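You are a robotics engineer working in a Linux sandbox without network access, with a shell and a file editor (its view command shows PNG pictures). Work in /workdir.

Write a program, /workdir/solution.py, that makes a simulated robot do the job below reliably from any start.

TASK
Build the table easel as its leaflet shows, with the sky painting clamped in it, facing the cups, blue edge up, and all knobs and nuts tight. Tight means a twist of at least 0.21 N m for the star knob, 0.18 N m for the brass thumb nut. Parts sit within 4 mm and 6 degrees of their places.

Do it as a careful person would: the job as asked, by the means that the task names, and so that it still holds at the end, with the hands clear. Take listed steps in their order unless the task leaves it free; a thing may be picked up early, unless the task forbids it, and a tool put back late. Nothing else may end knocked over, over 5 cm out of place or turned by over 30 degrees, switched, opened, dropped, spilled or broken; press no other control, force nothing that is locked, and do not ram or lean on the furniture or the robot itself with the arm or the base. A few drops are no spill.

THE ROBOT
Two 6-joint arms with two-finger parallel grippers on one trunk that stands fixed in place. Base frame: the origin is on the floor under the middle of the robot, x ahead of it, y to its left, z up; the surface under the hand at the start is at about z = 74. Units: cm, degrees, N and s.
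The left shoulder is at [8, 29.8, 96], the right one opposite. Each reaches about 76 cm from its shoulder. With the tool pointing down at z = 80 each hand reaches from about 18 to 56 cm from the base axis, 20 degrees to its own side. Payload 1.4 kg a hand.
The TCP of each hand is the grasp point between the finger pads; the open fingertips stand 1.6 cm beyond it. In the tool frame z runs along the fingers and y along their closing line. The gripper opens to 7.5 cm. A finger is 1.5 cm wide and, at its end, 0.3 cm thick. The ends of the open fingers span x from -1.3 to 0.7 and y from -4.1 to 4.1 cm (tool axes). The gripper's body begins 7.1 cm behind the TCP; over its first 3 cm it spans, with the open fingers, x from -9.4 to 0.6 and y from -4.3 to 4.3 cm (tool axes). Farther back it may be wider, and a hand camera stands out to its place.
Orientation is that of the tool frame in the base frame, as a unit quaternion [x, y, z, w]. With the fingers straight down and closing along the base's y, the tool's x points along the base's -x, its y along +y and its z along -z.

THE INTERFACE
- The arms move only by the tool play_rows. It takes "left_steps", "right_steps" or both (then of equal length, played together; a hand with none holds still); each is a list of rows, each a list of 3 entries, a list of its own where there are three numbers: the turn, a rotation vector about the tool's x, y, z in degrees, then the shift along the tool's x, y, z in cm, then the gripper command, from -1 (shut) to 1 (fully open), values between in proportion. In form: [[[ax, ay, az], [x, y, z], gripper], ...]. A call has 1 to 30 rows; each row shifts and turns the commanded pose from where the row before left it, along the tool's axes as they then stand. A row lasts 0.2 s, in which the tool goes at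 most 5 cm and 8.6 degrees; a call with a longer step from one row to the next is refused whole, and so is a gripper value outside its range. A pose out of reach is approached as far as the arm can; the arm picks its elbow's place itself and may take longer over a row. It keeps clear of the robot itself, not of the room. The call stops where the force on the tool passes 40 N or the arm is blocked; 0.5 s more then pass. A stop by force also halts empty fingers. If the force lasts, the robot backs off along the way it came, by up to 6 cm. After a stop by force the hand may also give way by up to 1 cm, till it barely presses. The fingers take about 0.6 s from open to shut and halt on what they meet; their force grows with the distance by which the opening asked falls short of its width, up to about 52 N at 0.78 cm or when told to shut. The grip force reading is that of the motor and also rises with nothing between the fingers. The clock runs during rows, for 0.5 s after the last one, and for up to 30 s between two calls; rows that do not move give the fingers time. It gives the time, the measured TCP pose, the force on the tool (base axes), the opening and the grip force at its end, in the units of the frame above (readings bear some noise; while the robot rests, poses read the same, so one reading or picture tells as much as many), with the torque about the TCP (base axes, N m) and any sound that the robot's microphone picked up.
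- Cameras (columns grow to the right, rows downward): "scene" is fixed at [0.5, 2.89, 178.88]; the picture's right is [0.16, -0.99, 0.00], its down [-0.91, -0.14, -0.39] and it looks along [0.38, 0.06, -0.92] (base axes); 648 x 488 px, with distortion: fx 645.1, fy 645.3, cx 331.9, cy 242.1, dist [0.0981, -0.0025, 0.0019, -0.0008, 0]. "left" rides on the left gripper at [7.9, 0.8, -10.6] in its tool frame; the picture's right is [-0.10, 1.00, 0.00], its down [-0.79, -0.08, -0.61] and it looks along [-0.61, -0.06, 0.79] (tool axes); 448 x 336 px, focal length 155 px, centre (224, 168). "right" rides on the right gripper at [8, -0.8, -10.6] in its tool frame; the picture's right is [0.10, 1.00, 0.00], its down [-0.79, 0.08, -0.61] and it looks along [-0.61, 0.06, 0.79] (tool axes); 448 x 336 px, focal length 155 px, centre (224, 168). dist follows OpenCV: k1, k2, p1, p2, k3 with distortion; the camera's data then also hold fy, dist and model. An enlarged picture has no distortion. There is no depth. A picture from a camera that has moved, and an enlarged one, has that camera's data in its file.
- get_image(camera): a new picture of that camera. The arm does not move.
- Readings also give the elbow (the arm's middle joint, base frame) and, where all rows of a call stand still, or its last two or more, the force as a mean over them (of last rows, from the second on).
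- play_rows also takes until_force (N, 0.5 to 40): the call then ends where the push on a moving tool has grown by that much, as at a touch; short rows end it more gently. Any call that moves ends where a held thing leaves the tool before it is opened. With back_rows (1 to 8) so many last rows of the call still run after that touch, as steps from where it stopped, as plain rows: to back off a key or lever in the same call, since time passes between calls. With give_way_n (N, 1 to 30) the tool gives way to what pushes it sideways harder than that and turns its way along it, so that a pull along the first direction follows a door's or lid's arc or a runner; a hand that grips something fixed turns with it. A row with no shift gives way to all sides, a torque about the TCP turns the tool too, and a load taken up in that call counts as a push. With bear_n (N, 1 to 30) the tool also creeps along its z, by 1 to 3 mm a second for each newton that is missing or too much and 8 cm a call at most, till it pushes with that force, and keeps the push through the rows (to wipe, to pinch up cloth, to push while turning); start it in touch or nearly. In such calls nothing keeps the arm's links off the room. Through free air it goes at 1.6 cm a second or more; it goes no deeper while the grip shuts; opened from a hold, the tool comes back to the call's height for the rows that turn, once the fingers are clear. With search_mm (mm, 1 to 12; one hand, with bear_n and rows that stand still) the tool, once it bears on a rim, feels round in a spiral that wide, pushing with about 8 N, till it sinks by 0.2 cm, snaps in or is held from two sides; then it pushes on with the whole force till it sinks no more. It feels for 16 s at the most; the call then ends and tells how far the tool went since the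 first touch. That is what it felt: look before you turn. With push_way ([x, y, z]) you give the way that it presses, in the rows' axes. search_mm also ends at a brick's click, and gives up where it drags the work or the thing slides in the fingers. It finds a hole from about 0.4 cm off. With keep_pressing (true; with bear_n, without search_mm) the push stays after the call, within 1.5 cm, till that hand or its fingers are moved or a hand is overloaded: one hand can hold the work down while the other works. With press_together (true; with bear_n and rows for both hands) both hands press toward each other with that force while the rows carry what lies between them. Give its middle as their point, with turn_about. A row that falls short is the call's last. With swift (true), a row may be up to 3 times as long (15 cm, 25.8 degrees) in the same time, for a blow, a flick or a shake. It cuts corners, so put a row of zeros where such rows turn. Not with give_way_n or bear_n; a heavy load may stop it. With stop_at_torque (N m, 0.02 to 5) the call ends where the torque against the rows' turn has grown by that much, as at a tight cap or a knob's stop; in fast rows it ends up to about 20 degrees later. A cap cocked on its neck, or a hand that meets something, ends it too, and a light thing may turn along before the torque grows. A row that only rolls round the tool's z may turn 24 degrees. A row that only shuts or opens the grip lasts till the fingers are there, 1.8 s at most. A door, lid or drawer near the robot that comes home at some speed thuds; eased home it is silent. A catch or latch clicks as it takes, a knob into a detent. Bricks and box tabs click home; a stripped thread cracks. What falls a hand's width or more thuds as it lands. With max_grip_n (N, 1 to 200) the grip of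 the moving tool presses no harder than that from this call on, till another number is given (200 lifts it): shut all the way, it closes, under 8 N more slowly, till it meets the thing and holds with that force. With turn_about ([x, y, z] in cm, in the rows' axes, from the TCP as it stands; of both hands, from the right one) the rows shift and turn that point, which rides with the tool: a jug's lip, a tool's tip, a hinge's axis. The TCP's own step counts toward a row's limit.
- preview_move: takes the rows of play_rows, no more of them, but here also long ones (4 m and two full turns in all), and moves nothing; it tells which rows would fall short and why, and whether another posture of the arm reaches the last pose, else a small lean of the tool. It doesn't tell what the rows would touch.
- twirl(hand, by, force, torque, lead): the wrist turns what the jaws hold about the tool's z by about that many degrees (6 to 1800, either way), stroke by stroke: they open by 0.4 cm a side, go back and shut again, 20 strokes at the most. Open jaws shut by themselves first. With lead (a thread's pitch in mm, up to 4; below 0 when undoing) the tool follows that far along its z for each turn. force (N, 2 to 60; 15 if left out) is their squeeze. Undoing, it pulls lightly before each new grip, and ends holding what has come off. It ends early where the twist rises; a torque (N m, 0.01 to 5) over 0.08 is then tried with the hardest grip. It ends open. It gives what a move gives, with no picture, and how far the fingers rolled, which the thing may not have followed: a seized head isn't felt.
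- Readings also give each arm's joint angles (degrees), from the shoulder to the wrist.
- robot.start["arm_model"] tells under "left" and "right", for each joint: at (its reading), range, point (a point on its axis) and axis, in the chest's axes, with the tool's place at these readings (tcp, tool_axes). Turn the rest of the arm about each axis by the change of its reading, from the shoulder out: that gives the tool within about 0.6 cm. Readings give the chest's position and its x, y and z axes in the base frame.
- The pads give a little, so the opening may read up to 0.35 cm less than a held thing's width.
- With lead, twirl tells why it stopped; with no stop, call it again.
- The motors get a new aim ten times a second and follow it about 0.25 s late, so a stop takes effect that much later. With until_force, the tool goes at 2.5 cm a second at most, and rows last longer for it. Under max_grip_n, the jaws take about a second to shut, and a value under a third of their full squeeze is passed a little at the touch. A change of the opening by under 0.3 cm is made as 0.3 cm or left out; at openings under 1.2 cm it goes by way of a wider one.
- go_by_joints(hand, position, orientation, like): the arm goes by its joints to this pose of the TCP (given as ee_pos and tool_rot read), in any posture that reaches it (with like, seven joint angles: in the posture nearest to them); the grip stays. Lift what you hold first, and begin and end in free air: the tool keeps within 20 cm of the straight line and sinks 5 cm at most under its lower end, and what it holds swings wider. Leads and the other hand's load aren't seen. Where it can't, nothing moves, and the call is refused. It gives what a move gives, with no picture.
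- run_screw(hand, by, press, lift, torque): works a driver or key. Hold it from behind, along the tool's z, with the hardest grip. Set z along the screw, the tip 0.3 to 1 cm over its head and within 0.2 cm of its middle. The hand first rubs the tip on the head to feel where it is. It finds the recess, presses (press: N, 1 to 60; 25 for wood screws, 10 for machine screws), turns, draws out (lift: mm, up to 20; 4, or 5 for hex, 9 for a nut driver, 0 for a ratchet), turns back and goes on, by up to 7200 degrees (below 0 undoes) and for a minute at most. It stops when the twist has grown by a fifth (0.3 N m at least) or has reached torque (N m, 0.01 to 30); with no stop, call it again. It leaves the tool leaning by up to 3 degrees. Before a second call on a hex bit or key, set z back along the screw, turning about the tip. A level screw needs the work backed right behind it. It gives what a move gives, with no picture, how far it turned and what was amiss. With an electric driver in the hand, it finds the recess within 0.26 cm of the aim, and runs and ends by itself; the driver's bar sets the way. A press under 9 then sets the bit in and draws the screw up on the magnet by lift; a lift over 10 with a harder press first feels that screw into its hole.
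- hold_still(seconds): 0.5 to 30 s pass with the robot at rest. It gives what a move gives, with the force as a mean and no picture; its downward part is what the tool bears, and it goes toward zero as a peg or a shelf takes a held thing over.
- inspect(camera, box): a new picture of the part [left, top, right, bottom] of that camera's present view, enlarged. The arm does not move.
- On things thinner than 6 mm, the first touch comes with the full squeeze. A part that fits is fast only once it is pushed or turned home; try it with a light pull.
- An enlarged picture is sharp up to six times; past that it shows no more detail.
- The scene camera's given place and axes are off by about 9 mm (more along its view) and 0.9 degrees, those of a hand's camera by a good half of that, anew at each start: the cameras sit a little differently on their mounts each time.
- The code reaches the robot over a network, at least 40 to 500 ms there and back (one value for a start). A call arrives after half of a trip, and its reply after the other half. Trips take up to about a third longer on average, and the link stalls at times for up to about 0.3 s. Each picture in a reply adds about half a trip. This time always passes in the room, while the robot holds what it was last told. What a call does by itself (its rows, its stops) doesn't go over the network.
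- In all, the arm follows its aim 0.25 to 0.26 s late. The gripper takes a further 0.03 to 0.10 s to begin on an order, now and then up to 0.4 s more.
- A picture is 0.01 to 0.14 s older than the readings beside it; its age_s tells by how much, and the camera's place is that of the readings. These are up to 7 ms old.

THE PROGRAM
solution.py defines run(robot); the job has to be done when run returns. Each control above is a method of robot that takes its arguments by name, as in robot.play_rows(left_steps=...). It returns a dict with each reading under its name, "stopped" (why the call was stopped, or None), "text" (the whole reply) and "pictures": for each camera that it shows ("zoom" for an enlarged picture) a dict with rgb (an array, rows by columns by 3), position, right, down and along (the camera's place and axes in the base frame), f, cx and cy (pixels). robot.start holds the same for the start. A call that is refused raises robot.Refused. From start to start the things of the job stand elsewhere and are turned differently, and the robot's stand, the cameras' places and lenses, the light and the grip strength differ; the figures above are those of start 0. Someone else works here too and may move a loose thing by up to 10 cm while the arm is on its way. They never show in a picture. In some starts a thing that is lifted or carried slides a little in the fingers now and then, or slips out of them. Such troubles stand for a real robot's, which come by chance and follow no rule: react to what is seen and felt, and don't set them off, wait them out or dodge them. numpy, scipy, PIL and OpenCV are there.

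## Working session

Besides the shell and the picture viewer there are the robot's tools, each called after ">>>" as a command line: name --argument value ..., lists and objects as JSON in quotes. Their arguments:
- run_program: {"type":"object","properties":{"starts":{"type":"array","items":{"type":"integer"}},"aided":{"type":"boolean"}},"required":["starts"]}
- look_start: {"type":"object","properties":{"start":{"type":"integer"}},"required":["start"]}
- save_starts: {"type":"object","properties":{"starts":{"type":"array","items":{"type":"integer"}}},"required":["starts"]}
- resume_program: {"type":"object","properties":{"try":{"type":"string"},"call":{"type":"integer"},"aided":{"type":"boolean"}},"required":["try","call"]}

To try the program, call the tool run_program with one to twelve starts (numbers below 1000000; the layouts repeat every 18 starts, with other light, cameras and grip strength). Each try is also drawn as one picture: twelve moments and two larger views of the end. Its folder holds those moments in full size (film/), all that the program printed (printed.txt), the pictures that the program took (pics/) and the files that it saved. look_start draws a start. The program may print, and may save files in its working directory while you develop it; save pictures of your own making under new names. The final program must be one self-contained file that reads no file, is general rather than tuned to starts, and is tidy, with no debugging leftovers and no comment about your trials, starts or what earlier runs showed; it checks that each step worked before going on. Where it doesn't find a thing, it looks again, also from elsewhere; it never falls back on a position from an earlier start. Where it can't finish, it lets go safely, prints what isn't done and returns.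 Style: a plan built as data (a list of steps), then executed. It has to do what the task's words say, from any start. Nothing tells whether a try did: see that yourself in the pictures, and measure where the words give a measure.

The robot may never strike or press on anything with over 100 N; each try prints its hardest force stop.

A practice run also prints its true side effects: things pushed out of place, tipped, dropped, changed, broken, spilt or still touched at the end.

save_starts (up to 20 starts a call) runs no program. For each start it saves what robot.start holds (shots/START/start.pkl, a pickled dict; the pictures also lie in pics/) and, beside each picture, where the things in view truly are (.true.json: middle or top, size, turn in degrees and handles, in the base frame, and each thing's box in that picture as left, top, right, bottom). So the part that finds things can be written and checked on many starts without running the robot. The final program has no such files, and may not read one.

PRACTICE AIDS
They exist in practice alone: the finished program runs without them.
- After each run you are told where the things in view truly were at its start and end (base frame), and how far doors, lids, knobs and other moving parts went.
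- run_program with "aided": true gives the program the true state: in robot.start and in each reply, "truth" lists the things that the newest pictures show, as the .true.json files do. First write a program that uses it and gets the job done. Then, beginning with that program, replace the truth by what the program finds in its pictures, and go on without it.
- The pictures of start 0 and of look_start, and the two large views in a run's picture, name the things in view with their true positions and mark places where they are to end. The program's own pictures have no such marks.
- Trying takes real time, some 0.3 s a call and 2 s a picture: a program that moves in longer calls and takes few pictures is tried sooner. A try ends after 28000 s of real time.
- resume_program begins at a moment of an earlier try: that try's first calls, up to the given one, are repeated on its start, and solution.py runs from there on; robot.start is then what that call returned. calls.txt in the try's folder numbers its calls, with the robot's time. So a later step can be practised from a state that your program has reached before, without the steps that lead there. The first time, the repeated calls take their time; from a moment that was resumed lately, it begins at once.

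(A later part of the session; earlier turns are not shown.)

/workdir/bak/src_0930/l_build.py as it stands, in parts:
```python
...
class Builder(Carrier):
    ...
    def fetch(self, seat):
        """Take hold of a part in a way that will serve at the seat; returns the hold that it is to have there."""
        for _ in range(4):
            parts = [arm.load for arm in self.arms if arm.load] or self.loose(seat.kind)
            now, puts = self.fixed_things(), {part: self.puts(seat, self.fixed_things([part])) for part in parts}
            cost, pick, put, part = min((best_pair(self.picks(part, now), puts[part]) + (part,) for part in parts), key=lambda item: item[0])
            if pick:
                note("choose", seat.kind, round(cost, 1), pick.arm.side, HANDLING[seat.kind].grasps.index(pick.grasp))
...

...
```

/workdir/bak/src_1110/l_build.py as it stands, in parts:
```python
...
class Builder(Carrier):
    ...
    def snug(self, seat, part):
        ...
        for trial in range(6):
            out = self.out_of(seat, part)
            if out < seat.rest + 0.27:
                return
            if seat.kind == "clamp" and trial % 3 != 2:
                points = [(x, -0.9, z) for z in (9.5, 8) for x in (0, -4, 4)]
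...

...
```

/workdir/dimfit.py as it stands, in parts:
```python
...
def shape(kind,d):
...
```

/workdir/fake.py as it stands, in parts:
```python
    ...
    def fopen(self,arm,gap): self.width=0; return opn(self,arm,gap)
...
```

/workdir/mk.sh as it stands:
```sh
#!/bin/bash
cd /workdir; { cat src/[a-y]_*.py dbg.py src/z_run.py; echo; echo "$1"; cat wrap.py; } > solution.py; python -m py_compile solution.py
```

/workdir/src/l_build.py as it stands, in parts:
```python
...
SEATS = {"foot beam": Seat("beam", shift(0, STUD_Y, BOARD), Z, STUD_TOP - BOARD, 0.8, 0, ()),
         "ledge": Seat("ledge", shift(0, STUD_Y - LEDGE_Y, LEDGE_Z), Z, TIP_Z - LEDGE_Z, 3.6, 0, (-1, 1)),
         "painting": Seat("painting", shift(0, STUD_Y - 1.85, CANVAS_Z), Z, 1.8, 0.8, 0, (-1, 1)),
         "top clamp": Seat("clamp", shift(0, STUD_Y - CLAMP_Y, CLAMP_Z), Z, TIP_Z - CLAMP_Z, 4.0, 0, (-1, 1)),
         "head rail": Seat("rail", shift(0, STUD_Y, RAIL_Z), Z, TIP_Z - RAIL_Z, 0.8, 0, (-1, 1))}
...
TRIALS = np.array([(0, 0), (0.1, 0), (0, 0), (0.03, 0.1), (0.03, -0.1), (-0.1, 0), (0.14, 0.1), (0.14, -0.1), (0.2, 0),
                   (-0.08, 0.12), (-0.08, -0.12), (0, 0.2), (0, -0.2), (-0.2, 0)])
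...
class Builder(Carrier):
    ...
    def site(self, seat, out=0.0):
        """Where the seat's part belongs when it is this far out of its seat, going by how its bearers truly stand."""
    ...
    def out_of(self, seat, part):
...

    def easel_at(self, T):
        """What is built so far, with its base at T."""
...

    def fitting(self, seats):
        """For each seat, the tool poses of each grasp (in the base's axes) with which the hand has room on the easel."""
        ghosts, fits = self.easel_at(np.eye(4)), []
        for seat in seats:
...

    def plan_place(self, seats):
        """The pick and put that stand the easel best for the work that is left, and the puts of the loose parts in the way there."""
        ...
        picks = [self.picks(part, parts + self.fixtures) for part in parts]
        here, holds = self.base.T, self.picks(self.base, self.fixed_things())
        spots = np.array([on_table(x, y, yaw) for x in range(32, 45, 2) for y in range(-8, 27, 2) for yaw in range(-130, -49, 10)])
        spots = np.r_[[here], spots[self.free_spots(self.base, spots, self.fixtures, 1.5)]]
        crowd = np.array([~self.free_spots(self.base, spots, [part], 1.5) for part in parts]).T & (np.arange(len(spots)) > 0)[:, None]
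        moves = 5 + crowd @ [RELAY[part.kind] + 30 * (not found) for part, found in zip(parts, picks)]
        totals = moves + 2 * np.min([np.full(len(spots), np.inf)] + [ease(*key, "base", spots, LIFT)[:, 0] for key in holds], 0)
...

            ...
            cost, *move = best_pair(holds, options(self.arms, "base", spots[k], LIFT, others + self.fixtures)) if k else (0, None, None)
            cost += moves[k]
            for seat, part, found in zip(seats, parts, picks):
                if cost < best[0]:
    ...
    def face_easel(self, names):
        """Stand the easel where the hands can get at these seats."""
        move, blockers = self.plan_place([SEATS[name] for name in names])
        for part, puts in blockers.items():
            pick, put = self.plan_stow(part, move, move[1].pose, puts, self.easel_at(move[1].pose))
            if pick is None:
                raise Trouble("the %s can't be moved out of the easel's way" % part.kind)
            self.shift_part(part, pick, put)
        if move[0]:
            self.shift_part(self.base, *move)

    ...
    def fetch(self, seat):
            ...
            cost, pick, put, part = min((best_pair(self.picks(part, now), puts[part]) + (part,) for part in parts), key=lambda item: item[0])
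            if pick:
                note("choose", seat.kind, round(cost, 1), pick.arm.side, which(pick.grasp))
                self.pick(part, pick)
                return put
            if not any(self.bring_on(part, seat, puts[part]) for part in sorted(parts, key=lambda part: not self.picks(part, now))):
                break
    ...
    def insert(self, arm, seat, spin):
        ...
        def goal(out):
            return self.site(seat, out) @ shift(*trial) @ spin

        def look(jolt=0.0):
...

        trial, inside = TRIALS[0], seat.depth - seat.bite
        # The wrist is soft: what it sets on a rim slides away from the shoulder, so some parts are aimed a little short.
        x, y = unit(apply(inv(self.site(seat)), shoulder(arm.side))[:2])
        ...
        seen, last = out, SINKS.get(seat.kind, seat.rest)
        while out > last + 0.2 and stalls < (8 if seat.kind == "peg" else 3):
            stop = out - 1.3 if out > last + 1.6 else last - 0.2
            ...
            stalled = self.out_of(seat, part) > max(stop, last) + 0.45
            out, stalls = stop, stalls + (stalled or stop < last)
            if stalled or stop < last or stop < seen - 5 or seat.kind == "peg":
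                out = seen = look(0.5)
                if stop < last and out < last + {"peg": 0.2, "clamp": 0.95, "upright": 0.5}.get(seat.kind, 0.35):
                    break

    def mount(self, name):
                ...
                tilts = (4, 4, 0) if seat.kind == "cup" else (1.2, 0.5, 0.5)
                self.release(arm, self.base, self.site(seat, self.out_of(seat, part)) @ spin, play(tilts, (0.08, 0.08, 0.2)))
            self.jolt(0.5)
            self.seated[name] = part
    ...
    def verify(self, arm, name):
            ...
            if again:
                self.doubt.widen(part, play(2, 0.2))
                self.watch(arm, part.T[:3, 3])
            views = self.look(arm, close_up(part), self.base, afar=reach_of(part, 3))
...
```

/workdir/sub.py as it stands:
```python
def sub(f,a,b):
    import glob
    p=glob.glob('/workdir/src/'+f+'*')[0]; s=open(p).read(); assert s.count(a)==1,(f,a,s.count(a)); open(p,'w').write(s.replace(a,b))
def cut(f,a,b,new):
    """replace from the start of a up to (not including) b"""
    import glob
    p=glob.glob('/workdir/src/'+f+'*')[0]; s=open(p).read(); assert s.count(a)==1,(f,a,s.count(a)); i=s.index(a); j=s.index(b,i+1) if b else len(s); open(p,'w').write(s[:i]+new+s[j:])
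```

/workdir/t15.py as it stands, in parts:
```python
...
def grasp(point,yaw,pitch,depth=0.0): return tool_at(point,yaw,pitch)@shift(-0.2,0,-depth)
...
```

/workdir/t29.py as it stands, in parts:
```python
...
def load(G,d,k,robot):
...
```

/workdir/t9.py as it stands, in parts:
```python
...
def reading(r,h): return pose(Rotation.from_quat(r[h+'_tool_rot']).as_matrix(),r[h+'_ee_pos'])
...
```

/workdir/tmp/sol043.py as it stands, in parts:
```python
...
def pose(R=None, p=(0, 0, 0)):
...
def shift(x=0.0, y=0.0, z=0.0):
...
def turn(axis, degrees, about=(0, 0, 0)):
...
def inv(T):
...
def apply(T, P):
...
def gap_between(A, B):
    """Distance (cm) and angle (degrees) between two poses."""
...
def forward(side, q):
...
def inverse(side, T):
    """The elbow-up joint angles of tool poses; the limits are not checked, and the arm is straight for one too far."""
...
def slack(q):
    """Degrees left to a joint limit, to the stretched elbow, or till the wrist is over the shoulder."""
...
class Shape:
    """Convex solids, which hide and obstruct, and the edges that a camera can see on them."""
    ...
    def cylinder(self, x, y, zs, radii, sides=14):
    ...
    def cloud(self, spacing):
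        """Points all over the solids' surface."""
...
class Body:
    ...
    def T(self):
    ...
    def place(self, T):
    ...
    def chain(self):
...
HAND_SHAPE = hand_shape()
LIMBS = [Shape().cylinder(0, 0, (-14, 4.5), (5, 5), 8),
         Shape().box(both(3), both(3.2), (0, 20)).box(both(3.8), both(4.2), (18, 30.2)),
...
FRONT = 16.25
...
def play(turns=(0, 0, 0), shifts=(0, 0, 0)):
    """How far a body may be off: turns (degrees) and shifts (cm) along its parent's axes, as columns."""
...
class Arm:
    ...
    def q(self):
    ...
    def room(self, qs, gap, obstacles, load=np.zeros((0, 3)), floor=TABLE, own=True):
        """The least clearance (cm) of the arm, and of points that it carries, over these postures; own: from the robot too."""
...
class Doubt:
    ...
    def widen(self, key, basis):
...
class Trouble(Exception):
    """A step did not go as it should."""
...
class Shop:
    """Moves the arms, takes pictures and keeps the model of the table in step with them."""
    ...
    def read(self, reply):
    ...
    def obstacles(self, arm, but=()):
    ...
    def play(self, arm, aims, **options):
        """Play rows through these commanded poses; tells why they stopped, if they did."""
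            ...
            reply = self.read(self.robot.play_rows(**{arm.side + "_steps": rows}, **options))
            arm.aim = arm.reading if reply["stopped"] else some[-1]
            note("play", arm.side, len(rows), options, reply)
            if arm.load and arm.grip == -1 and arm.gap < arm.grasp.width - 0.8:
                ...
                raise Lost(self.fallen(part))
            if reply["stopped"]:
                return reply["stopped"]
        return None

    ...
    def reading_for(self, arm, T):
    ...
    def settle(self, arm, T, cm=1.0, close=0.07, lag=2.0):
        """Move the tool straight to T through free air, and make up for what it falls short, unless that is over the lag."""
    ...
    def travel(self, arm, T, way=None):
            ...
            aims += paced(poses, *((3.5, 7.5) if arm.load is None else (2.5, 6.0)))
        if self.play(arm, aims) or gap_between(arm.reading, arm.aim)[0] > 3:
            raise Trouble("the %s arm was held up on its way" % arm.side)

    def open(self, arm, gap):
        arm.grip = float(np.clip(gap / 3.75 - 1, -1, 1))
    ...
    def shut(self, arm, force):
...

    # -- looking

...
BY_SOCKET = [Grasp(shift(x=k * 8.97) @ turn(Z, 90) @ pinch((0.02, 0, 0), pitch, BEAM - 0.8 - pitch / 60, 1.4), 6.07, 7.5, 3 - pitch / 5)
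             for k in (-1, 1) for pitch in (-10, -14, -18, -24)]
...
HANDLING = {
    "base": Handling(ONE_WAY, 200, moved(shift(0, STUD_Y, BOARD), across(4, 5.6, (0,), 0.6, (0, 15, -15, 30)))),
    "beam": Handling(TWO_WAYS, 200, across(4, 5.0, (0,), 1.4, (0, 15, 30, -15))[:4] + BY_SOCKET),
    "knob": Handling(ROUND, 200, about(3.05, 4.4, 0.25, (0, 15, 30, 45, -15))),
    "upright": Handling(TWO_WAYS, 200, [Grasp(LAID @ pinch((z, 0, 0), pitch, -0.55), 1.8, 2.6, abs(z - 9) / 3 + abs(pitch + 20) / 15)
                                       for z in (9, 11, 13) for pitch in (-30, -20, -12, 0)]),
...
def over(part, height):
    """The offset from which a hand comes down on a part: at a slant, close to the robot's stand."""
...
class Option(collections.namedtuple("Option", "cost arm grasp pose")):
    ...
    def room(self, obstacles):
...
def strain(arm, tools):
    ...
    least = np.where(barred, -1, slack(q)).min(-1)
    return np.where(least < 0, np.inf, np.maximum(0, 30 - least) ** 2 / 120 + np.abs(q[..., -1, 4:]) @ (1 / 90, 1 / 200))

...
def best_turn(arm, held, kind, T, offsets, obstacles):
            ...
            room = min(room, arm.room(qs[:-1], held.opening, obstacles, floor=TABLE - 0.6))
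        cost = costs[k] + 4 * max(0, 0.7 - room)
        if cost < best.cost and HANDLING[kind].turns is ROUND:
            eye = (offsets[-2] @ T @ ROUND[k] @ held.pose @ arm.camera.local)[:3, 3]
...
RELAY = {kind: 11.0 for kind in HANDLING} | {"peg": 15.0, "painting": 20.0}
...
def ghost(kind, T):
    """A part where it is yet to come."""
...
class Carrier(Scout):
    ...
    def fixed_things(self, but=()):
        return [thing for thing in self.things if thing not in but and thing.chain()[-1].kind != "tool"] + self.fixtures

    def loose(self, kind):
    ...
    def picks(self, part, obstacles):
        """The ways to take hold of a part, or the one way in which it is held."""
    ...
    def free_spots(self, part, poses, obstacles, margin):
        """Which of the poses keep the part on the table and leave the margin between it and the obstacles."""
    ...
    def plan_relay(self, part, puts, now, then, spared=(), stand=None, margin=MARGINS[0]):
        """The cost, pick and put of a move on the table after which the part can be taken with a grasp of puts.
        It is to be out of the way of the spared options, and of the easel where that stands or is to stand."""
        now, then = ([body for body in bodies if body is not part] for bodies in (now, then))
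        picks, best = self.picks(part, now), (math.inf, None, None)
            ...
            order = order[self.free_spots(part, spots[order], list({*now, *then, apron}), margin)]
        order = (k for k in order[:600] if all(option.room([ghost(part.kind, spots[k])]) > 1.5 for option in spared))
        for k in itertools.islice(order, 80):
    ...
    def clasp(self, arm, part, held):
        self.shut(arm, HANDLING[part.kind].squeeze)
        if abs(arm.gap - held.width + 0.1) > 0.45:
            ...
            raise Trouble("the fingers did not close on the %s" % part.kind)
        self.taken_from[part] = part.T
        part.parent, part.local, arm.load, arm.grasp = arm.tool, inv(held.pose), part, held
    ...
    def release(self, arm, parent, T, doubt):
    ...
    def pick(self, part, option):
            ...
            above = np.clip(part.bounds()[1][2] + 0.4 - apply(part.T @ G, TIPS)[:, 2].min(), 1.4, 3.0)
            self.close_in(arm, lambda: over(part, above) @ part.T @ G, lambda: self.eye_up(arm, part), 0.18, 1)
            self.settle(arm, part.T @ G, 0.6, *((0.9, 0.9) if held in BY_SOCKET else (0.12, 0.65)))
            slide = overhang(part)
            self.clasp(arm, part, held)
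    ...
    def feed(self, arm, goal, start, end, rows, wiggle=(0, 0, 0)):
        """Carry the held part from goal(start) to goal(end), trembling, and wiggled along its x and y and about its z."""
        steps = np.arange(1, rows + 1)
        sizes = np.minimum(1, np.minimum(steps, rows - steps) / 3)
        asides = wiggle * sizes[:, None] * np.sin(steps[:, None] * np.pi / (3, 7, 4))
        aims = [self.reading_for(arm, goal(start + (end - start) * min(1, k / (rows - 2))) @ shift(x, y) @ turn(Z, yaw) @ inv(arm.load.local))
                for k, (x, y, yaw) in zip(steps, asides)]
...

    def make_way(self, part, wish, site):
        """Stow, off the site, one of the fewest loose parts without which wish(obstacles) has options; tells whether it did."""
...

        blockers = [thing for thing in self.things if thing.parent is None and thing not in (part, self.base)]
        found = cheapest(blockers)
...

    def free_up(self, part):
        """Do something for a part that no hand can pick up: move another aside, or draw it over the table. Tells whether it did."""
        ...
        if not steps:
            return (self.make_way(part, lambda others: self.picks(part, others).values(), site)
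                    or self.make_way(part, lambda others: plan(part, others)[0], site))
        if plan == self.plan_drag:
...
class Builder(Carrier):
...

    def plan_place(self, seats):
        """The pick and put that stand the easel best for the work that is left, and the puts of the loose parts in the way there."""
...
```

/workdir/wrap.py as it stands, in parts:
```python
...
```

```bash
cd /workdir; cat > e44.py <<'E'
from sub import *
# own body
sub('c_','LIMBS = [Shape().cylinder(0, 0, (-14, 4.5), (5, 5), 8),','LIMBS = [Shape().cylinder(0, 0, (-14, -2.6), (5, 5), 8).cylinder(0, 0, (-2.6, 4.5), (6.6, 6.6), 12),')
sub('h_','''            arm.aim = arm.reading if reply["stopped"] else some[-1]
''','''            short = reply["stopped"] or "out of reach" in reply["text"]
            arm.aim = arm.reading if short else some[-1]
''')
sub('h_','''            if reply["stopped"]:
                return reply["stopped"]
''','''            if short:
                return reply["stopped"]
''')
sub('h_','gap_between(arm.reading, arm.aim)[0] > 3:','gap_between(arm.reading, aims[-1])[0] > 3:')
cut('h_','    def open(self, arm, gap):','    # -- looking','''    def open(self, arm, gap, **options):
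        arm.grip = float(np.clip(gap / 3.75 - 1, -1, 1))
        self.play(arm, [arm.aim], **options)

''')
sub('j_','''        cost = costs[k] + 4 * max(0, 0.7 - room)
''','''        cost = costs[k] + 4 * max(0, 0.7 - room) + (10 * max(0, 1 - arm.room(qs[-1:], held.opening, [], floor=0)) if room < 1 else 0)
''')
# socket grasp
cut('k_','        self.shut(arm, HANDLING[part.kind].squeeze)','        self.taken_from[part] = part.T','''        for gap in [held.width - 0.9] * (held in BY_SOCKET) + [0]:
            self.open(arm, gap, max_grip_n=HANDLING[part.kind].squeeze)
            if abs(arm.gap - held.width + 0.1) > 0.45:
                self.open(arm, held.opening)
                self.withdraw(arm)
                raise Trouble("the fingers did not close on the %s" % part.kind)
''')
sub('k_','''            self.settle(arm, part.T @ G, 0.6, *((0.9, 0.9) if held in BY_SOCKET else (0.12, 0.65)))
''','''            if held in BY_SOCKET:
                self.feed(arm, lambda height: over(part, height) @ part.T @ G, above, 0, 12)
            else:
                self.settle(arm, part.T @ G, 0.6, 0.12, 0.65)
''')
sub('k_','''self.eye_up(arm, part), 0.18, 1)''','''self.eye_up(arm, part), 0.18, 1 + (held in BY_SOCKET))''')
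sub('k_','''        """Carry the held part from goal(start) to goal(end), trembling, and wiggled along its x and y and about its z."""
        steps = np.arange(1, rows + 1)
''','''        """Carry the held part, or the tool, from goal(start) to goal(end), trembling, and wiggled along its x and y and about its z."""
        steps, G = np.arange(1, rows + 1), inv(arm.load.local) if arm.load else np.eye(4)
''')
sub('k_','@ turn(Z, yaw) @ inv(arm.load.local))','@ turn(Z, yaw) @ G)')
# the base may make way
sub('k_','''        return [thing for thing in self.things if thing not in but and thing.chain()[-1].kind != "tool"] + self.fixtures
''','''        return [thing for thing in self.things if not any(body in but or body.kind == "tool" for body in thing.chain())] + self.fixtures

    def ghosts(self, part, T):
        """A part with all that it bears, as they would stand with the part at T."""
        return [ghost(thing.kind, T @ inv(part.T) @ thing.T) for thing in self.things if part in thing.chain()]
''')
cut('l_','    def easel_at(self, T):','    def fitting(','')
import re
p='/workdir/src/l_build.py'; s=open(p).read(); open(p,'w').write(s.replace('self.easel_at(','self.ghosts(self.base, '))
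sub('k_','now, then = ([body for body in bodies if body is not part] for bodies in (now, then))','now, then = ([body for body in bodies if body is self.holder or part not in body.chain()] for bodies in (now, then))')
sub('k_','option.room([ghost(part.kind, spots[k])]) > 1.5','option.room(self.ghosts(part, spots[k])) > 1.5')
sub('k_','def make_way(self, part, wish, site):','def make_way(self, part, wish, site, base_too=False):')
sub('k_','if thing.parent is None and thing not in (part, self.base)]','if thing.parent is None and thing is not part and (base_too or thing is not self.base)]')
sub('k_','def free_up(self, part):','def free_up(self, part, base_too=False):')
sub('k_','self.picks(part, others).values(), site)','self.picks(part, others).values(), site, base_too)')
sub('k_','plan(part, others)[0], site))','plan(part, others)[0], site, base_too))')
sub('l_','''        here, holds = self.base.T, self.picks(self.base, self.fixed_things())
''','''        here, holds = self.base.T, self.picks(self.base, self.fixed_things())
        shut_in = [part for part in parts if not self.picks(part, self.fixed_things())]
''')
sub('l_','''moves = 5 + crowd @ [RELAY[part.kind] + 30 * (not found) for part, found in zip(parts, picks)]''','''moves = 5 + crowd @ [RELAY[part.kind] + 30 * (not found) for part, found in zip(parts, picks)]''')
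sub('l_','''            cost += moves[k]
''','''            cost += moves[k] + 20 * sum(part in shut_in for part in blockers)
''')
sub('l_','''all(self.plan_stow(part, move, spots[k], ghosts=self.ghosts(self.base, spots[k]))[0] for part in blockers):''','''all(part in shut_in or self.plan_stow(part, move, spots[k], ghosts=ghosts[:-len(seats)])[0]
                                      for part in blockers):''')
cut('l_','        move, blockers = self.plan_place([SEATS','        for part, puts in blockers.items():','''        for _ in range(4):
            move, blockers = self.plan_place([SEATS[name] for name in names])
            if not any(self.free_up(part, True) for part in blockers if not self.picks(part, self.fixed_things())):
                break
''')
sub('l_','''            if pick is None:
                raise Trouble("the %s can't be moved out of the easel's way" % part.kind)
            self.shift_part(part, pick, put)
''','''            if pick:
                self.shift_part(part, pick, put)
            elif not self.free_spots(self.base, move[1].pose[None], [part], 0.5)[0]:
                raise Trouble("the %s can't be moved out of the easel's way" % part.kind)
''')
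# a jammed ledge
sub('l_','''            return self.site(seat, out) @ shift(*trial) @ spin
''','''            return self.site(seat, out) @ shift(*trial) @ spin @ turn(Y, tilt)
''')
sub('l_','''        trial, inside = TRIALS[0], seat.depth - seat.bite
''','''        trial, tilt, inside = TRIALS[0], 0.0, seat.depth - seat.bite
''')
sub('l_','stalls < (8 if seat.kind == "peg" else 3):','stalls < {"peg": 8, "ledge": 5}.get(seat.kind, 3):')
sub('l_','''            out, stalls = stop, stalls + (stalled or stop < last)
''','''            out, stalls = stop, stalls + (stalled or stop < last)
            if stalled and seat.kind == "ledge":
                # Pushed at one end, it binds on the uprights like a drawer; that end has to lag behind.
                tilt = -0.11 * arm.grasp.pose[0, 3]
                self.feed(arm, goal, stop, self.out_of(seat, part) + 0.7, 8)
''')
sub('l_','''                self.release(arm, self.base, self.site(seat, self.out_of(seat, part)) @ spin, play(tilts, (0.08, 0.08, 0.2)))
''','''                out = self.out_of(seat, part)
                out = seat.rest if out > 1.5 and seat.kind in ("ledge", "clamp") else out
                self.release(arm, self.base, self.site(seat, out) @ spin, play(tilts, (0.08, 0.08, 0.2)))
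''')
sub('l_','''                self.doubt.widen(part, play(2, 0.2))
''','''                part.place(self.site(SEATS[name], SEATS[name].rest))
                self.doubt.widen(part, play(2, 0.2))
''')
E
python e44.py; grep -n "shut" fake.py dbg.py src/*.py | grep -v "shut_in" | cut -c1-150; ./mk.sh; grep -n '"text"\|text' fake.py | head -5; sed -n '/def plan_place/,/def lay_ready/p' src/l_build.py | sed -n '28,70p'
```

```text
src/j_grasp.py:159:    """The option for setting shut fingertips on one of these points and going through the moves, denting no part deeper."""
src/k_carry.py:244:        """Set shut fingertips on a part, and move them by the steps given."""
13:            G['_C'][0]+=1; f.r['stopped']=None; f.r['text']=''; m=3 if k.get('swift') else 1; f.r['time']+=.8; W=G['W']
            if totals[k] > best[0] - 3:
                break
            ghosts, wishes = self.ghosts(self.base, spots[k]), {}
            cut_off = [bool(k and found) and all(option.room(ghosts) < 0.5 for option in found.values()) for found in picks]
            blockers = list(itertools.compress(parts, crowd[k] | cut_off))
            others = [part for part in parts if part not in blockers]
            cost, *move = best_pair(holds, options(self.arms, "base", spots[k], LIFT, others + self.fixtures)) if k else (0, None, None)
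            cost += moves[k] + 20 * sum(part in shut_in for part in blockers)
            for seat, part, found in zip(seats, parts, picks):
                if cost < best[0]:
                    others = [other for other in others if other is not part]
                    puts = options(self.arms, seat.kind, spots[k] @ seat.pose, way_in(seat, spots[k]), others + ghosts + self.fixtures)
                    cost += min([HOPELESS] + [put.cost + fetching(seat, key, found, ghosts) for key, put in puts.items()])
                    ghosts.append(ghost(seat.kind, spots[k] @ seat.pose))
                    wishes[part] = puts
            note("place", fmt(spots[k]), round(totals[k], 1), round(cost, 1), [part.kind for part in blockers])
            if cost < best[0] and all(part in shut_in or self.plan_stow(part, move, spots[k], ghosts=ghosts[:-len(seats)])[0]
                                      for part in blockers):
                best = (cost, move, {part: wishes[part] for part in blockers})
            totals[np.r_[k == 0, np.abs(spots[1:] - spots[k])[:, :2].max(1) @ (10, 0, 0, 1) < 3]] = np.inf
        return best[1:]

    def gather(self):
        """Bring the parts that lie under the stand or too far off to where a hand can take them."""
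        for part in self.parts:
            for _ in range(8):
                farther = Body(part.kind, part.shape, shift(0.7 * (part.T[0, 3] > MIDWAY and not is_small(part))) @ part.T)
                if part.parent or self.picks(farther, self.fixtures) or not self.free_up(part):
                    break

    def face_easel(self, names):
        """Stand the easel where the hands can get at these seats."""
        for _ in range(4):
            move, blockers = self.plan_place([SEATS[name] for name in names])
            if not any(self.free_up(part, True) for part in blockers if not self.picks(part, self.fixed_things())):
                break
        for part, puts in blockers.items():
            pick, put = self.plan_stow(part, move, move[1].pose, puts, self.ghosts(self.base, move[1].pose))
            if pick:
                self.shift_part(part, pick, put)
            elif not self.free_spots(self.base, move[1].pose[None], [part], 0.5)[0]:
                raise Trouble("the %s can't be moved out of the easel's way" % part.kind)
        if move[0]:
```

```bash
cd /workdir; cat > e45.py <<'E'
from sub import *
cut('l_','        for _ in range(4):\n            move, blockers = self.plan_place','        for part, puts in blockers.items():','''        stuck = []
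        for last in (False, False, False, True):
            move, blockers = self.plan_place([SEATS[name] for name in names], stuck)
            shut_in = [part for part in blockers if part not in stuck and not self.picks(part, self.fixed_things())]
            if last or not shut_in:
                break
            if not self.free_up(shut_in[0], True):
                stuck.append(shut_in[0])
''')
sub('l_','def plan_place(self, seats):','def plan_place(self, seats, stuck):')
sub('l_','20 * sum(part in shut_in for part in blockers)','sum(20 * (part in shut_in) + HOPELESS * (part in stuck) for part in blockers)')
E
python e45.py; ./mk.sh; cat allfake.sh; cat fake.py
```

```text
export OMP_NUM_THREADS=1; cd /workdir; L="${@:-0 1 2 3 4 5 6 7 8 9 10 11 12 13 14 15 16 17}"; echo $L | tr ' ' '\n' | xargs -P 2 -I{} sh -c 'python fake.py {} > tmp/f{}.txt 2>&1'; for s in $L; do cat tmp/f$s.txt | uniq -f2 | head -${N:-12}; done
"""python fake.py layouts... : runs solution.py on a kinematic robot whose world is the program's own model"""
import sys,os,pickle,json,time,re,numpy as np
def run(s,code):
    d='/workdir/tmp/fake%d'%s+('_'+os.environ['FUZZ'] if 'FUZZ' in os.environ else ''); os.makedirs(d,exist_ok=True); os.chdir(d)
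    G={'__name__':'sol'}; exec(compile(code,'solution.py','exec'),G); G['truths']=lambda *a:[]
    R=G['Rotation']
    class Fake:
        Refused=type('Refused',(Exception,),{})
        def __init__(f):
            f.start=pickle.load(open('/workdir/shots/%d/start.pkl'%s,'rb'))
            f.r={k:v for k,v in f.start.items() if k not in('pictures','truth')}; f.T={h:G['read_pose'](f.start,h) for h in('left','right')}; f.n=0; f.pics=0
        def play_rows(f,**k):
            G['_C'][0]+=1; f.r['stopped']=None; f.r['text']=''; m=3 if k.get('swift') else 1; f.r['time']+=.8; W=G['W']
            for h in f.T:
                rows=k.get(h+'_steps',[]); assert len(rows)<=30
                if 'stop_at_torque' in k and rows and min(W.out_of(G['SEATS'][n],p) for n,p in W.seated.items() if p.parent.kind=='tool')<0.03:
                    f.r['stopped']='torque'; rows=rows[:2]
                for a,b,g in rows:
                    assert np.linalg.norm(a)<8.61*m and np.linalg.norm(b)<5*m,(a,b)
                    f.T[h]=f.T[h]@G['twist'](np.r_[np.radians(a),b]); f.r[h+'_finger_gap']=3.75*(1+g) if g>-1 else W.__dict__.get('width',0); f.r['time']+=.2
                    q=G['inverse'](h,f.T[h])
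                    if G['slack'](q)<-1: G['say']('LIMIT',h,q.round())
                f.r[h+'_ee_pos']=f.T[h][:3,3].round(4).tolist(); f.r[h+'_tool_rot']=R.from_matrix(f.T[h][:3,:3]).as_quat().tolist()
            return dict(f.r)
    F=Fake(); B=G['Builder']; clasp=B.clasp; opn=B.open
    def begin(robot): G['W']=B(robot); return G['W']
    def checkpoint(w,k,step): G['say']('STEP',k,step[0],step[1] if len(step)>1 and isinstance(step[1],str) else '','cpu %.0f'%(time.process_time()-c)); return k<=int(os.environ.get('UPTO',99))
    G['begin']=begin; G['checkpoint']=checkpoint
    def fclasp(self,arm,part,held,*a,**k): self.width=held.width; return clasp(self,arm,part,held,*a,**k)
    def fopen(self,arm,gap): self.width=0; return opn(self,arm,gap)
    def shoot(*a,**k): F.pics+=1
    def survey(w):
        parts,clutter=pickle.load(open('/workdir/tmp/world%d.pkl'%s,'rb'))
        for b,(kind,T) in zip(w.parts,parts): b.local=T; w.things.append(b); w.doubt.reset(b,G['LYING'])
        w.clutter=G['Clutter'].__new__(G['Clutter']); w.clutter.__dict__.update(clutter); w.fixtures[1:]=[G['Body']('clutter',w.clutter,np.eye(4)),w.holder]
        if 'FUZZ' in os.environ:
            rng=np.random.default_rng(1000*s+int(os.environ['FUZZ']))
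            for arm in w.arms: arm.errors[:]=0.8*rng.normal(size=len(arm.errors)); arm.update()
            for b in w.parts: b.local=G['shift'](*rng.normal(0,.1,2))@b.local@G['turn'](G['Z'] if b.kind!='upright' else G['Y'],rng.normal(0,.4))
            for b in (w.parts[1],w.parts[rng.integers(16)])[rng.integers(2):]:
                for _ in range(100):
                    T=G['shift'](*(G['turn'](G['Z'],rng.uniform(0,360))[:3,0]*rng.uniform(2,10)))@b.local
                    if w.free_spots(b,T[None],w.fixed_things([b]),0.6)[0] and T[0,3]<max(60,b.local[0,3]): G['say']('moved',b.kind,G['fmt'](b.local),G['fmt'](T)); b.local=T; break
        for arm in w.arms: w.park(arm)
    rel=B.release
    def frel(self,arm,parent,T,doubt):
        part=arm.load; rel(self,arm,parent,T,doubt)
        if part.kind=='upright' and parent: part.local[2,3]=G['FOOT']
    B.release=frel
    B.find_again=lambda *a:None; B.bottomed=lambda *a:True; B.clasp=fclasp; B.open=fopen; B.shoot=shoot; B.survey=survey
    B.supports=lambda self,views,bodies,across=False:{b:(1.0,100) for b in bodies}
    B.seek=lambda *a,**k:None; B.study=lambda self,views,targets=None,**k:{t:(1.0,100) for t in self.things}
    if os.path.exists('/workdir/hook.py'): exec(open('/workdir/hook.py').read(),G)
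    t=time.time(); c=time.process_time(); G['run'](F); G['_LOG'].close()
    L=open('log.txt').read().split('\n'); print('==',s,'%.0fs'%(time.time()-t),'sim %.0f pics %d calls %d'%(F.r['time'],F.pics,G['_C'][0]))
    keep=os.environ.get('K','TROUBLE|Error|File|LIMIT')
    print('\n'.join(l[:170] for l in L if re.search(keep,l) and '  play' not in l and 'turned' not in l),flush=True)
    return G
if __name__=='__main__':
    code=open(os.environ.get('SRC','/workdir/solution.py')).read()
    for s in sys.argv[1:]: G=run(int(s),code)
```

```bash
cd /workdir; python - <<'E'
s=open('fake.py').read()
s=s.replace("3.75*(1+g) if g>-1 else W.__dict__.get('width',0)","max(3.75*(1+g),W.__dict__.get('width',0) if g==-1 or 'max_grip_n' in k else 0)")
s=s.replace("def fopen(self,arm,gap): self.width=0; return opn(self,arm,gap)","def fopen(self,arm,gap,**k): self.width=self.width if k else 0; return opn(self,arm,gap,**k)")
s=s.replace("                f.r[h+'_ee_pos']=","                if rows:\n                    own=W.arms[h=='right'].room([q],f.r[h+'_finger_gap'],[],floor=0)\n                    if own<0.3: G['say']('OWN',h,round(own,2),f.T[h][:3,3].round(1))\n                f.r[h+'_ee_pos']=")
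open('fake.py','w').write(s)
E
time K='TROUBLE|Error|File|LIMIT|OWN|shift|touch|sweep' N=14 ./allfake.sh 8 11 14 0 7 13 | cut -c1-130
```

```text
The easel is built.
== 8 92s sim 1319 pics 349 calls 490
 361 #145 shift upright left 3 [24.1  16.22 74.9 ] [ -29.6  110.4 -110.4]
 392 #156 shift base left 0 [40. 20. 74.] [  0.   0. -50.]
The easel is built.
== 11 162s sim 1685 pics 404 calls 599
 403 #156 shift nut left 0 [42.  0. 74.] [  0.   0. -15.]
 435 #167 touch rail right [ 17.06 -10.45  75.94] [  76.4 -132.4  -48.2] [[0.0, -0.0, 0.0], [4.8, -2.7, 0.0]]
 451 #172 OWN right 0.21 [ 17.1 -10.4  76.7]
 455 #173 OWN right 0.21 [ 17.1 -10.4  75.9]
 464 #175 shift clamp right 1 [ 33. -21.  74.] [  0.   0. -15.]
 496 #187 shift nut right 0 [51.  3. 74.] [ 0.  0. 30.]
 525 #198 shift base left 0 [36.  4. 74.] [  0.   0. -70.]
 564 #211 shift peg left 0 [21.  0. 74.] [ 0.  0. 15.]
 597 #223 shift cup right 5 [ 48. -33.  74.] [ -0.  -0. -90.]
 904 #307 shift ledge left 14 [48. 36. 74.] [  0.   0. -60.]
The easel is built.
== 14 94s sim 1455 pics 356 calls 529
 366 #146 shift base left 0 [36.  4. 74.] [  0.   0. -70.]
 406 #160 shift rail right 17 [ 24. -21.  74.] [  0.   0. -75.]
 674 #234 OWN left 0.14 [31.5  7.7 81.6]
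 704 #241 shift ledge left 14 [39. 30. 74.] [  0.   0. -60.]
The easel is built.
== 0 104s sim 1530 pics 381 calls 550
  10 #2 shift peg left 0 [27. 42. 74.] [  0.   0. -30.]
 429 #167 shift base left 0 [36. 14. 74.] [  0.   0. -70.]
 457 #178 shift ledge left 12 [48. 45. 74.] [  0.   0. -60.]
 695 #248 TROUBLE mount there is no free way for the left arm
The easel is built.
== 7 62s sim 1416 pics 362 calls 525
 379 #151 touch rail left [17.05 -3.43 76.07] [-110.2 -110.2   63.9] [[0.0, 0.0, 0.0], [4.5, 0.0, 0.0]]
 397 #157 shift base left 0 [36. 20. 74.] [  0.   0. -50.]
 426 #169 shift peg left 5 [27. -6. 74.] [  0.   0. -60.]
 460 #181 shift ledge left 6 [42. 51. 74.] [  0.   0. -30.]
The easel is built.
== 13 84s sim 1463 pics 353 calls 528
 373 #149 shift base left 1 [36.  2. 74.] [  0.   0. -60.]
 410 #161 shift ledge left 6 [48. 42. 74.] [0. 0. 0.]
 637 #228 OWN left 0.02 [30.9  4.9 81.6]
 650 #230 OWN left 0.13 [31.6  5.4 81.6]
 797 #277 shift clamp right 22 [27. 27. 74.] [ -0.  -0. -90.]
real	5m34.491s
user	9m54.385s
sys	0m2.159s
```

```bash
cd /workdir; python - <<'E'
s=open('fake.py').read()
s=s.replace("""    def begin(robot): G['W']=B(robot); return G['W']
""","""    FROM=[0]
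    def begin(robot):
        G['W']=B(robot)
        if 'STATE' in os.environ:
            import builtins; builtins._G=G; run_,k=os.environ['STATE'].split(':'); FROM[0]=int(k)
            class U(pickle.Unpickler):
                def persistent_load(self,p): return robot if p=='robot' else G['SHAPES'][p]
            w=G['W']=U(open('/workdir/runs/%s/state_%s.pkl'%(run_,k),'rb')).load()[1]
            if 'upgrade' in G: G['upgrade'](w)
            for a in w.arms:
                a.aim=F.T[a.side]=a.reading; F.r[a.side+'_finger_gap']=a.gap; F.r[a.side+'_ee_pos']=a.reading[:3,3].tolist(); F.r[a.side+'_tool_rot']=R.from_matrix(a.reading[:3,:3]).as_quat().tolist()
        return G['W']
""")
s=s.replace("return k<=int(os.environ.get('UPTO',99))","return FROM[0]<=k<=int(os.environ.get('UPTO',99))")
open('fake.py','w').write(s)
E
export OMP_NUM_THREADS=1 K='TROUBLE|Error|File|LIMIT|OWN|shift|touch|sweep|choose (cup|nut)'; (STATE=043_start170:7 python fake.py 8 > tmp/a.txt 2>&1 &  STATE=043_start176:22 python fake.py 14 > tmp/b.txt 2>&1; wait); cut -c1-130 tmp/a.txt tmp/b.txt
```

```text
The easel is built.
== 8 128s sim 985 pics 283 calls 360
   0 #0 shift base left 0 [33. 15. 74.] [ -0.  -0. -90.]
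  30 #11 shift nut left 2 [51.  0. 74.] [  0.   0. -60.]
  60 #22 shift base left 0 [40. 16. 74.] [  0.   0. -50.]
 499 #158 choose nut 0.6 left 1
 691 #242 choose nut 1.1 left 1
 881 #329 choose cup 1.8 right 1
 924 #343 choose cup 1.9 left 1
The easel is built.
== 14 6s sim 119 pics 41 calls 35
   0 #0 choose cup 14.3 right 2
  31 #9 OWN right 0.03 [30.1 10.8 80.3]
  40 #11 OWN right 0.03 [30.1 10.8 79.5]
  43 #12 OWN right 0.07 [30.1 10.8 78.3]
  46 #13 OWN right 0.07 [30.1 10.8 78.3]
  47 #14 OWN right 0.02 [30.1 10.8 82.3]
  49 #14 choose cup 2.4 right 2
  49 #15 OWN right 0.02 [30.1 10.8 84.8]
  51 #16 OWN right 0.26 [29.3 10.2 87.1]
```

```bash
cd /workdir; cat > e46.py <<'E'
from sub import *
sub('j_','(10 * max(0, 1 - arm.room(qs[-1:], held.opening, [], floor=0)) if room < 1 else 0)','(18 * max(0, 1 - arm.room(qs[-1:], held.opening, [], floor=0)) ** 2 if room < 1 else 0)')
sub('l_','''            if pick:
                note("choose"''','''            if pick and cost > RELAY[seat.kind] + 5:
                better, *move = self.plan_relay(part, puts[part], now, now)
                if better + RELAY[seat.kind] < cost:
                    self.shift_part(part, *move)
                    continue
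            if pick:
                note("choose"''')
E
python e46.py; ./mk.sh; export OMP_NUM_THREADS=1 K='TROUBLE|Error|File|LIMIT|OWN|shift|touch|sweep|choose (cup|beam|peg)'; STATE=043_start176:22 python fake.py 14 | cut -c1-130; N=20 ./allfake.sh 13 14 0 7 | cut -c1-130
```

```text
The easel is built.
== 14 6s sim 119 pics 41 calls 35
   0 #0 choose cup 20.5 right 2
  31 #9 OWN right 0.03 [30.1 10.8 80.3]
  40 #11 OWN right 0.03 [30.1 10.8 79.5]
  43 #12 OWN right 0.07 [30.1 10.8 78.3]
  46 #13 OWN right 0.07 [30.1 10.8 78.3]
  47 #14 OWN right 0.02 [30.1 10.8 82.3]
  49 #14 choose cup 2.4 right 2
  49 #15 OWN right 0.02 [30.1 10.8 84.8]
  51 #16 OWN right 0.26 [29.3 10.2 87.1]
The easel is built.
== 13 82s sim 1463 pics 353 calls 528
  11 #2 choose beam 1.2 right 1
 373 #149 shift base left 1 [36.  2. 74.] [  0.   0. -60.]
 410 #161 shift ledge left 6 [48. 42. 74.] [0. 0. 0.]
 542 #203 choose peg 5.5 left 7
 607 #219 choose peg 9.3 left 7
 637 #228 OWN left 0.02 [30.9  4.9 81.6]
 650 #230 OWN left 0.13 [31.6  5.4 81.6]
 797 #277 shift clamp right 22 [27. 27. 74.] [ -0.  -0. -90.]
1350 #496 choose cup 4.5 right 2
1393 #509 choose cup 1.9 left 1
The easel is built.
== 14 89s sim 1455 pics 356 calls 529
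  10 #2 choose beam 0.9 left 0
 366 #146 shift base left 0 [36.  4. 74.] [  0.   0. -70.]
 406 #160 shift rail right 17 [ 24. -21.  74.] [  0.   0. -75.]
 553 #204 choose peg 2.6 left 0
 634 #223 choose peg 9.1 left 7
 674 #234 OWN left 0.14 [31.5  7.7 81.6]
 704 #241 shift ledge left 14 [39. 30. 74.] [  0.   0. -60.]
1346 #498 choose cup 5.3 right 2
1393 #512 choose cup 1.9 right 1
The easel is built.
== 0 100s sim 1530 pics 381 calls 550
  10 #2 shift peg left 0 [27. 42. 74.] [  0.   0. -30.]
  40 #13 choose beam 14.6 left 5
 429 #167 shift base left 0 [36. 14. 74.] [  0.   0. -70.]
 457 #178 shift ledge left 12 [48. 45. 74.] [  0.   0. -60.]
 607 #224 choose peg 2.0 left 0
 667 #240 choose peg 4.4 left 2
 695 #248 TROUBLE mount there is no free way for the left arm
 695 #248 choose peg 4.3 left -1
 695 #248 TROUBLE mount there is no free way for the left arm
 723 #255 choose peg 4.3 left -1
1375 #508 choose cup 4.1 right 2
1434 #525 choose cup 7.9 left 6
The easel is built.
== 7 59s sim 1416 pics 362 calls 525
  11 #2 choose beam 12.9 left 9
 379 #151 touch rail left [17.05 -3.43 76.07] [-110.2 -110.2   63.9] [[0.0, 0.0, 0.0], [4.5, 0.0, 0.0]]
 397 #157 shift base left 0 [36. 20. 74.] [  0.   0. -50.]
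 426 #169 shift peg left 5 [27. -6. 74.] [  0.   0. -60.]
 460 #181 shift ledge left 6 [42. 51. 74.] [  0.   0. -30.]
 582 #221 choose peg 2.2 right 2
 649 #239 choose peg 8.8 left 7
1308 #493 choose cup 2.4 right 2
1355 #508 choose cup 5.1 left 6
```

```bash
cd /workdir; python - <<'E'
from sub import *
sub('j_','(18 * max(0, 1 - arm.room(qs[-1:], held.opening, [], floor=0)) ** 2 if room < 1 else 0)','(22 * max(0, 1 - arm.room(qs[::len(qs) - 1], held.opening, [], floor=0)) ** 2 if room < 1 else 0)')
E
./mk.sh; cat > hook.py <<'E'
_wt=Shop.way_to
def way_to(self,arm,T):
    import time; t=time.time(); w=_wt(self,arm,T)
    if w is None:
        goal=inverse(arm.side,self.reading_for(arm,T)); load=apply(arm.load.local,arm.load.shape.cloud(1.0)) if arm.load else np.zeros((0,3)); obs=self.obstacles(arm)
        say('NOWAY',round(time.time()-t),arm.q.round(),goal.round(),[round(arm.room([q],arm.gap,obs,load),2) for q in (arm.q,goal)],fmt(T))
        Tg=forward(arm.side,goal)
        for nm,W in (('up',lambda d:shift(z=d)@Tg),('back',lambda d:Tg@shift(z=-d)),('x',lambda d:shift(d,0,d)@Tg),('y',lambda d:shift(0,d,d)@Tg),('-y',lambda d:shift(0,-d,d)@Tg)):
            qs=[inverse(arm.side,W(d)) for d in (1,2,4,6,9,12,16,22,28)]
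            say('NOWAY',nm,[float(round(arm.room([q],arm.gap,obs,load),1)) for q in qs],[int(slack(q)) for q in qs])
    return w
Shop.way_to=way_to
E
export OMP_NUM_THREADS=1 K='TROUBLE|Error|File|NOWAY|shift base'; (UPTO=13 python fake.py 0 >tmp/a.txt & STATE=043_start176:13 UPTO=13 python fake.py 14 > tmp/b.txt; wait); cut -c1-200 tmp/a.txt tmp/b.txt
```

```text
The easel is built.
== 0 94s sim 769 pics 197 calls 265
 429 #167 shift base left 0 [36. 14. 74.] [  0.   0. -70.]
 695 #248 NOWAY 5 [ 30.  32. 106.  62.  -0.   0.] [-54.  16. 161. -34.  65.  50.] [2.98, np.float64(0.63)] [31.63 17.73 81.53] [-19.2 108.7  13.4]
 695 #248 NOWAY up [-0.3, -0.7, -0.7, -0.7, -0.2, 1.2, 1.2, 1.8, 3.0] [14, 14, 16, 18, 21, 23, 23, 23, 23]
 695 #248 NOWAY back [0.3, -0.6, -2.3, -3.2, -3.4, -3.6, -3.6, -4.4, -4.4] [14, 16, 18, 18, 6, -10, -25, -37, -43]
 695 #248 NOWAY x [0.3, -0.5, 0.0, -0.2, -0.9, -0.7, -0.4, 0.4, 3.0] [15, 16, 19, 22, 29, 37, 41, 45, 48]
 695 #248 NOWAY y [-0.3, -0.7, -0.7, -0.7, -0.2, 1.2, 3.0, 3.0, 3.0] [11, 9, 6, 4, 4, 7, 13, 15, 25]
 695 #248 NOWAY -y [-0.3, -0.7, -0.7, -0.7, -0.2, 1.2, 3.0, 2.9, 1.0] [17, 20, 20, 19, 18, 18, 18, -1, -34]
 695 #248 TROUBLE mount there is no free way for the left arm
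 695 #248 NOWAY 5 [ 30.  32. 106.  62.  -0.   0.] [-54.  16. 161. -34.  65.  50.] [2.98, np.float64(0.63)] [31.63 17.73 81.53] [-19.2 108.7  13.4]
 695 #248 NOWAY up [-0.3, -0.7, -0.7, -0.7, -0.2, 1.2, 1.2, 1.8, 3.0] [14, 14, 16, 18, 21, 23, 23, 23, 23]
 695 #248 NOWAY back [0.3, -0.6, -2.3, -3.2, -3.4, -3.6, -3.6, -4.4, -4.4] [14, 16, 18, 18, 6, -10, -25, -37, -43]
 695 #248 NOWAY x [0.3, -0.5, 0.0, -0.2, -0.9, -0.7, -0.4, 0.4, 3.0] [15, 16, 19, 22, 29, 37, 41, 45, 48]
 695 #248 NOWAY y [-0.3, -0.7, -0.7, -0.7, -0.2, 1.2, 3.0, 3.0, 3.0] [11, 9, 6, 4, 4, 7, 13, 15, 25]
 695 #248 NOWAY -y [-0.3, -0.7, -0.7, -0.7, -0.2, 1.2, 3.0, 2.9, 1.0] [17, 20, 20, 19, 18, 18, 18, -1, -34]
 695 #248 TROUBLE mount there is no free way for the left arm
The easel is built.
== 14 3s sim 72 pics 25 calls 18
```

```bash
cd /workdir; python - <<'E'
from sub import *
sub('j_','''    return np.where(least < 0, np.inf, np.maximum(0, 30 - least) ** 2 / 120 + np.abs(q[..., -1, 4:]) @ (1 / 90, 1 / 200))''',
'''    beneath = ((lens[..., 0] < FRONT + 2.5) & (lens[..., 2] < 82)).any(-1)
    return np.where(least < 0, np.inf, np.maximum(0, 30 - least) ** 2 / 120 + np.abs(q[..., -1, 4:]) @ (1 / 90, 1 / 200) + 8 * beneath)''')
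E
./mk.sh; time K='TROUBLE|Error|File|LIMIT|OWN|NOWAY [0-9]|shift base|touch|sweep|choose (cup|peg) ([7-9]|[1-9][0-9])' N=12 ./allfake.sh | grep -v "is built" | cut -c1-130
```

```text
Still running in the background as job /tmp/bash_jobs.1000/f6e7092ab696 (pid 17480).
```

```bash
cd /workdir; head -30 src/a_geom.py; grep -n "note(\|fmt(\|which(\|truths(" src/*.py | grep -v "^[a-z_/.]*:[0-9]*: *note(" | cut -c1-160; python -c "import pyflakes" ; grep -c "note(" src/*.py | tr '\n' ' '
```

```text
import collections
import itertools
import math

import cv2
import numpy as np
from scipy.ndimage import binary_opening, distance_transform_edt, map_coordinates
from scipy.spatial import ConvexHull
from scipy.spatial.transform import Rotation

TABLE = 74.0
X, Y, Z = np.eye(3)


# ---------------------------------------------------------------- poses (4 x 4, cm)

def unit(v):
    v = np.asarray(v, float)
    return v / (np.linalg.norm(v, axis=-1, keepdims=True) + 1e-12)


def pose(R=None, p=(0, 0, 0)):
    T = np.eye(4)
    if R is not None:
        T[:3, :3] = R
    T[:3, 3] = p
    return T


def shift(x=0.0, y=0.0, z=0.0):
src/l_build.py:460:                 stopped and stopped[:70], fmt(inv(ready()) @ arm.tool.T), fmt(self.base.T))
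src/a_geom.py:0 src/b_shape.py:0 src/c_parts.py:0 src/d_view.py:0 src/e_arm.py:0 src/f_plan.py:0 src/g_find.py:1 src/h_shop.py:3 src/i_scout.py:3 src/j_grasp.py:0 src/k_carry.py:5 src/l_build.py:12 src/z_run.py:1 Traceback (most recent call last):
  File "<string>", line 1, in <module>
    import pyflakes
ModuleNotFoundError: No module named 'pyflakes'
```

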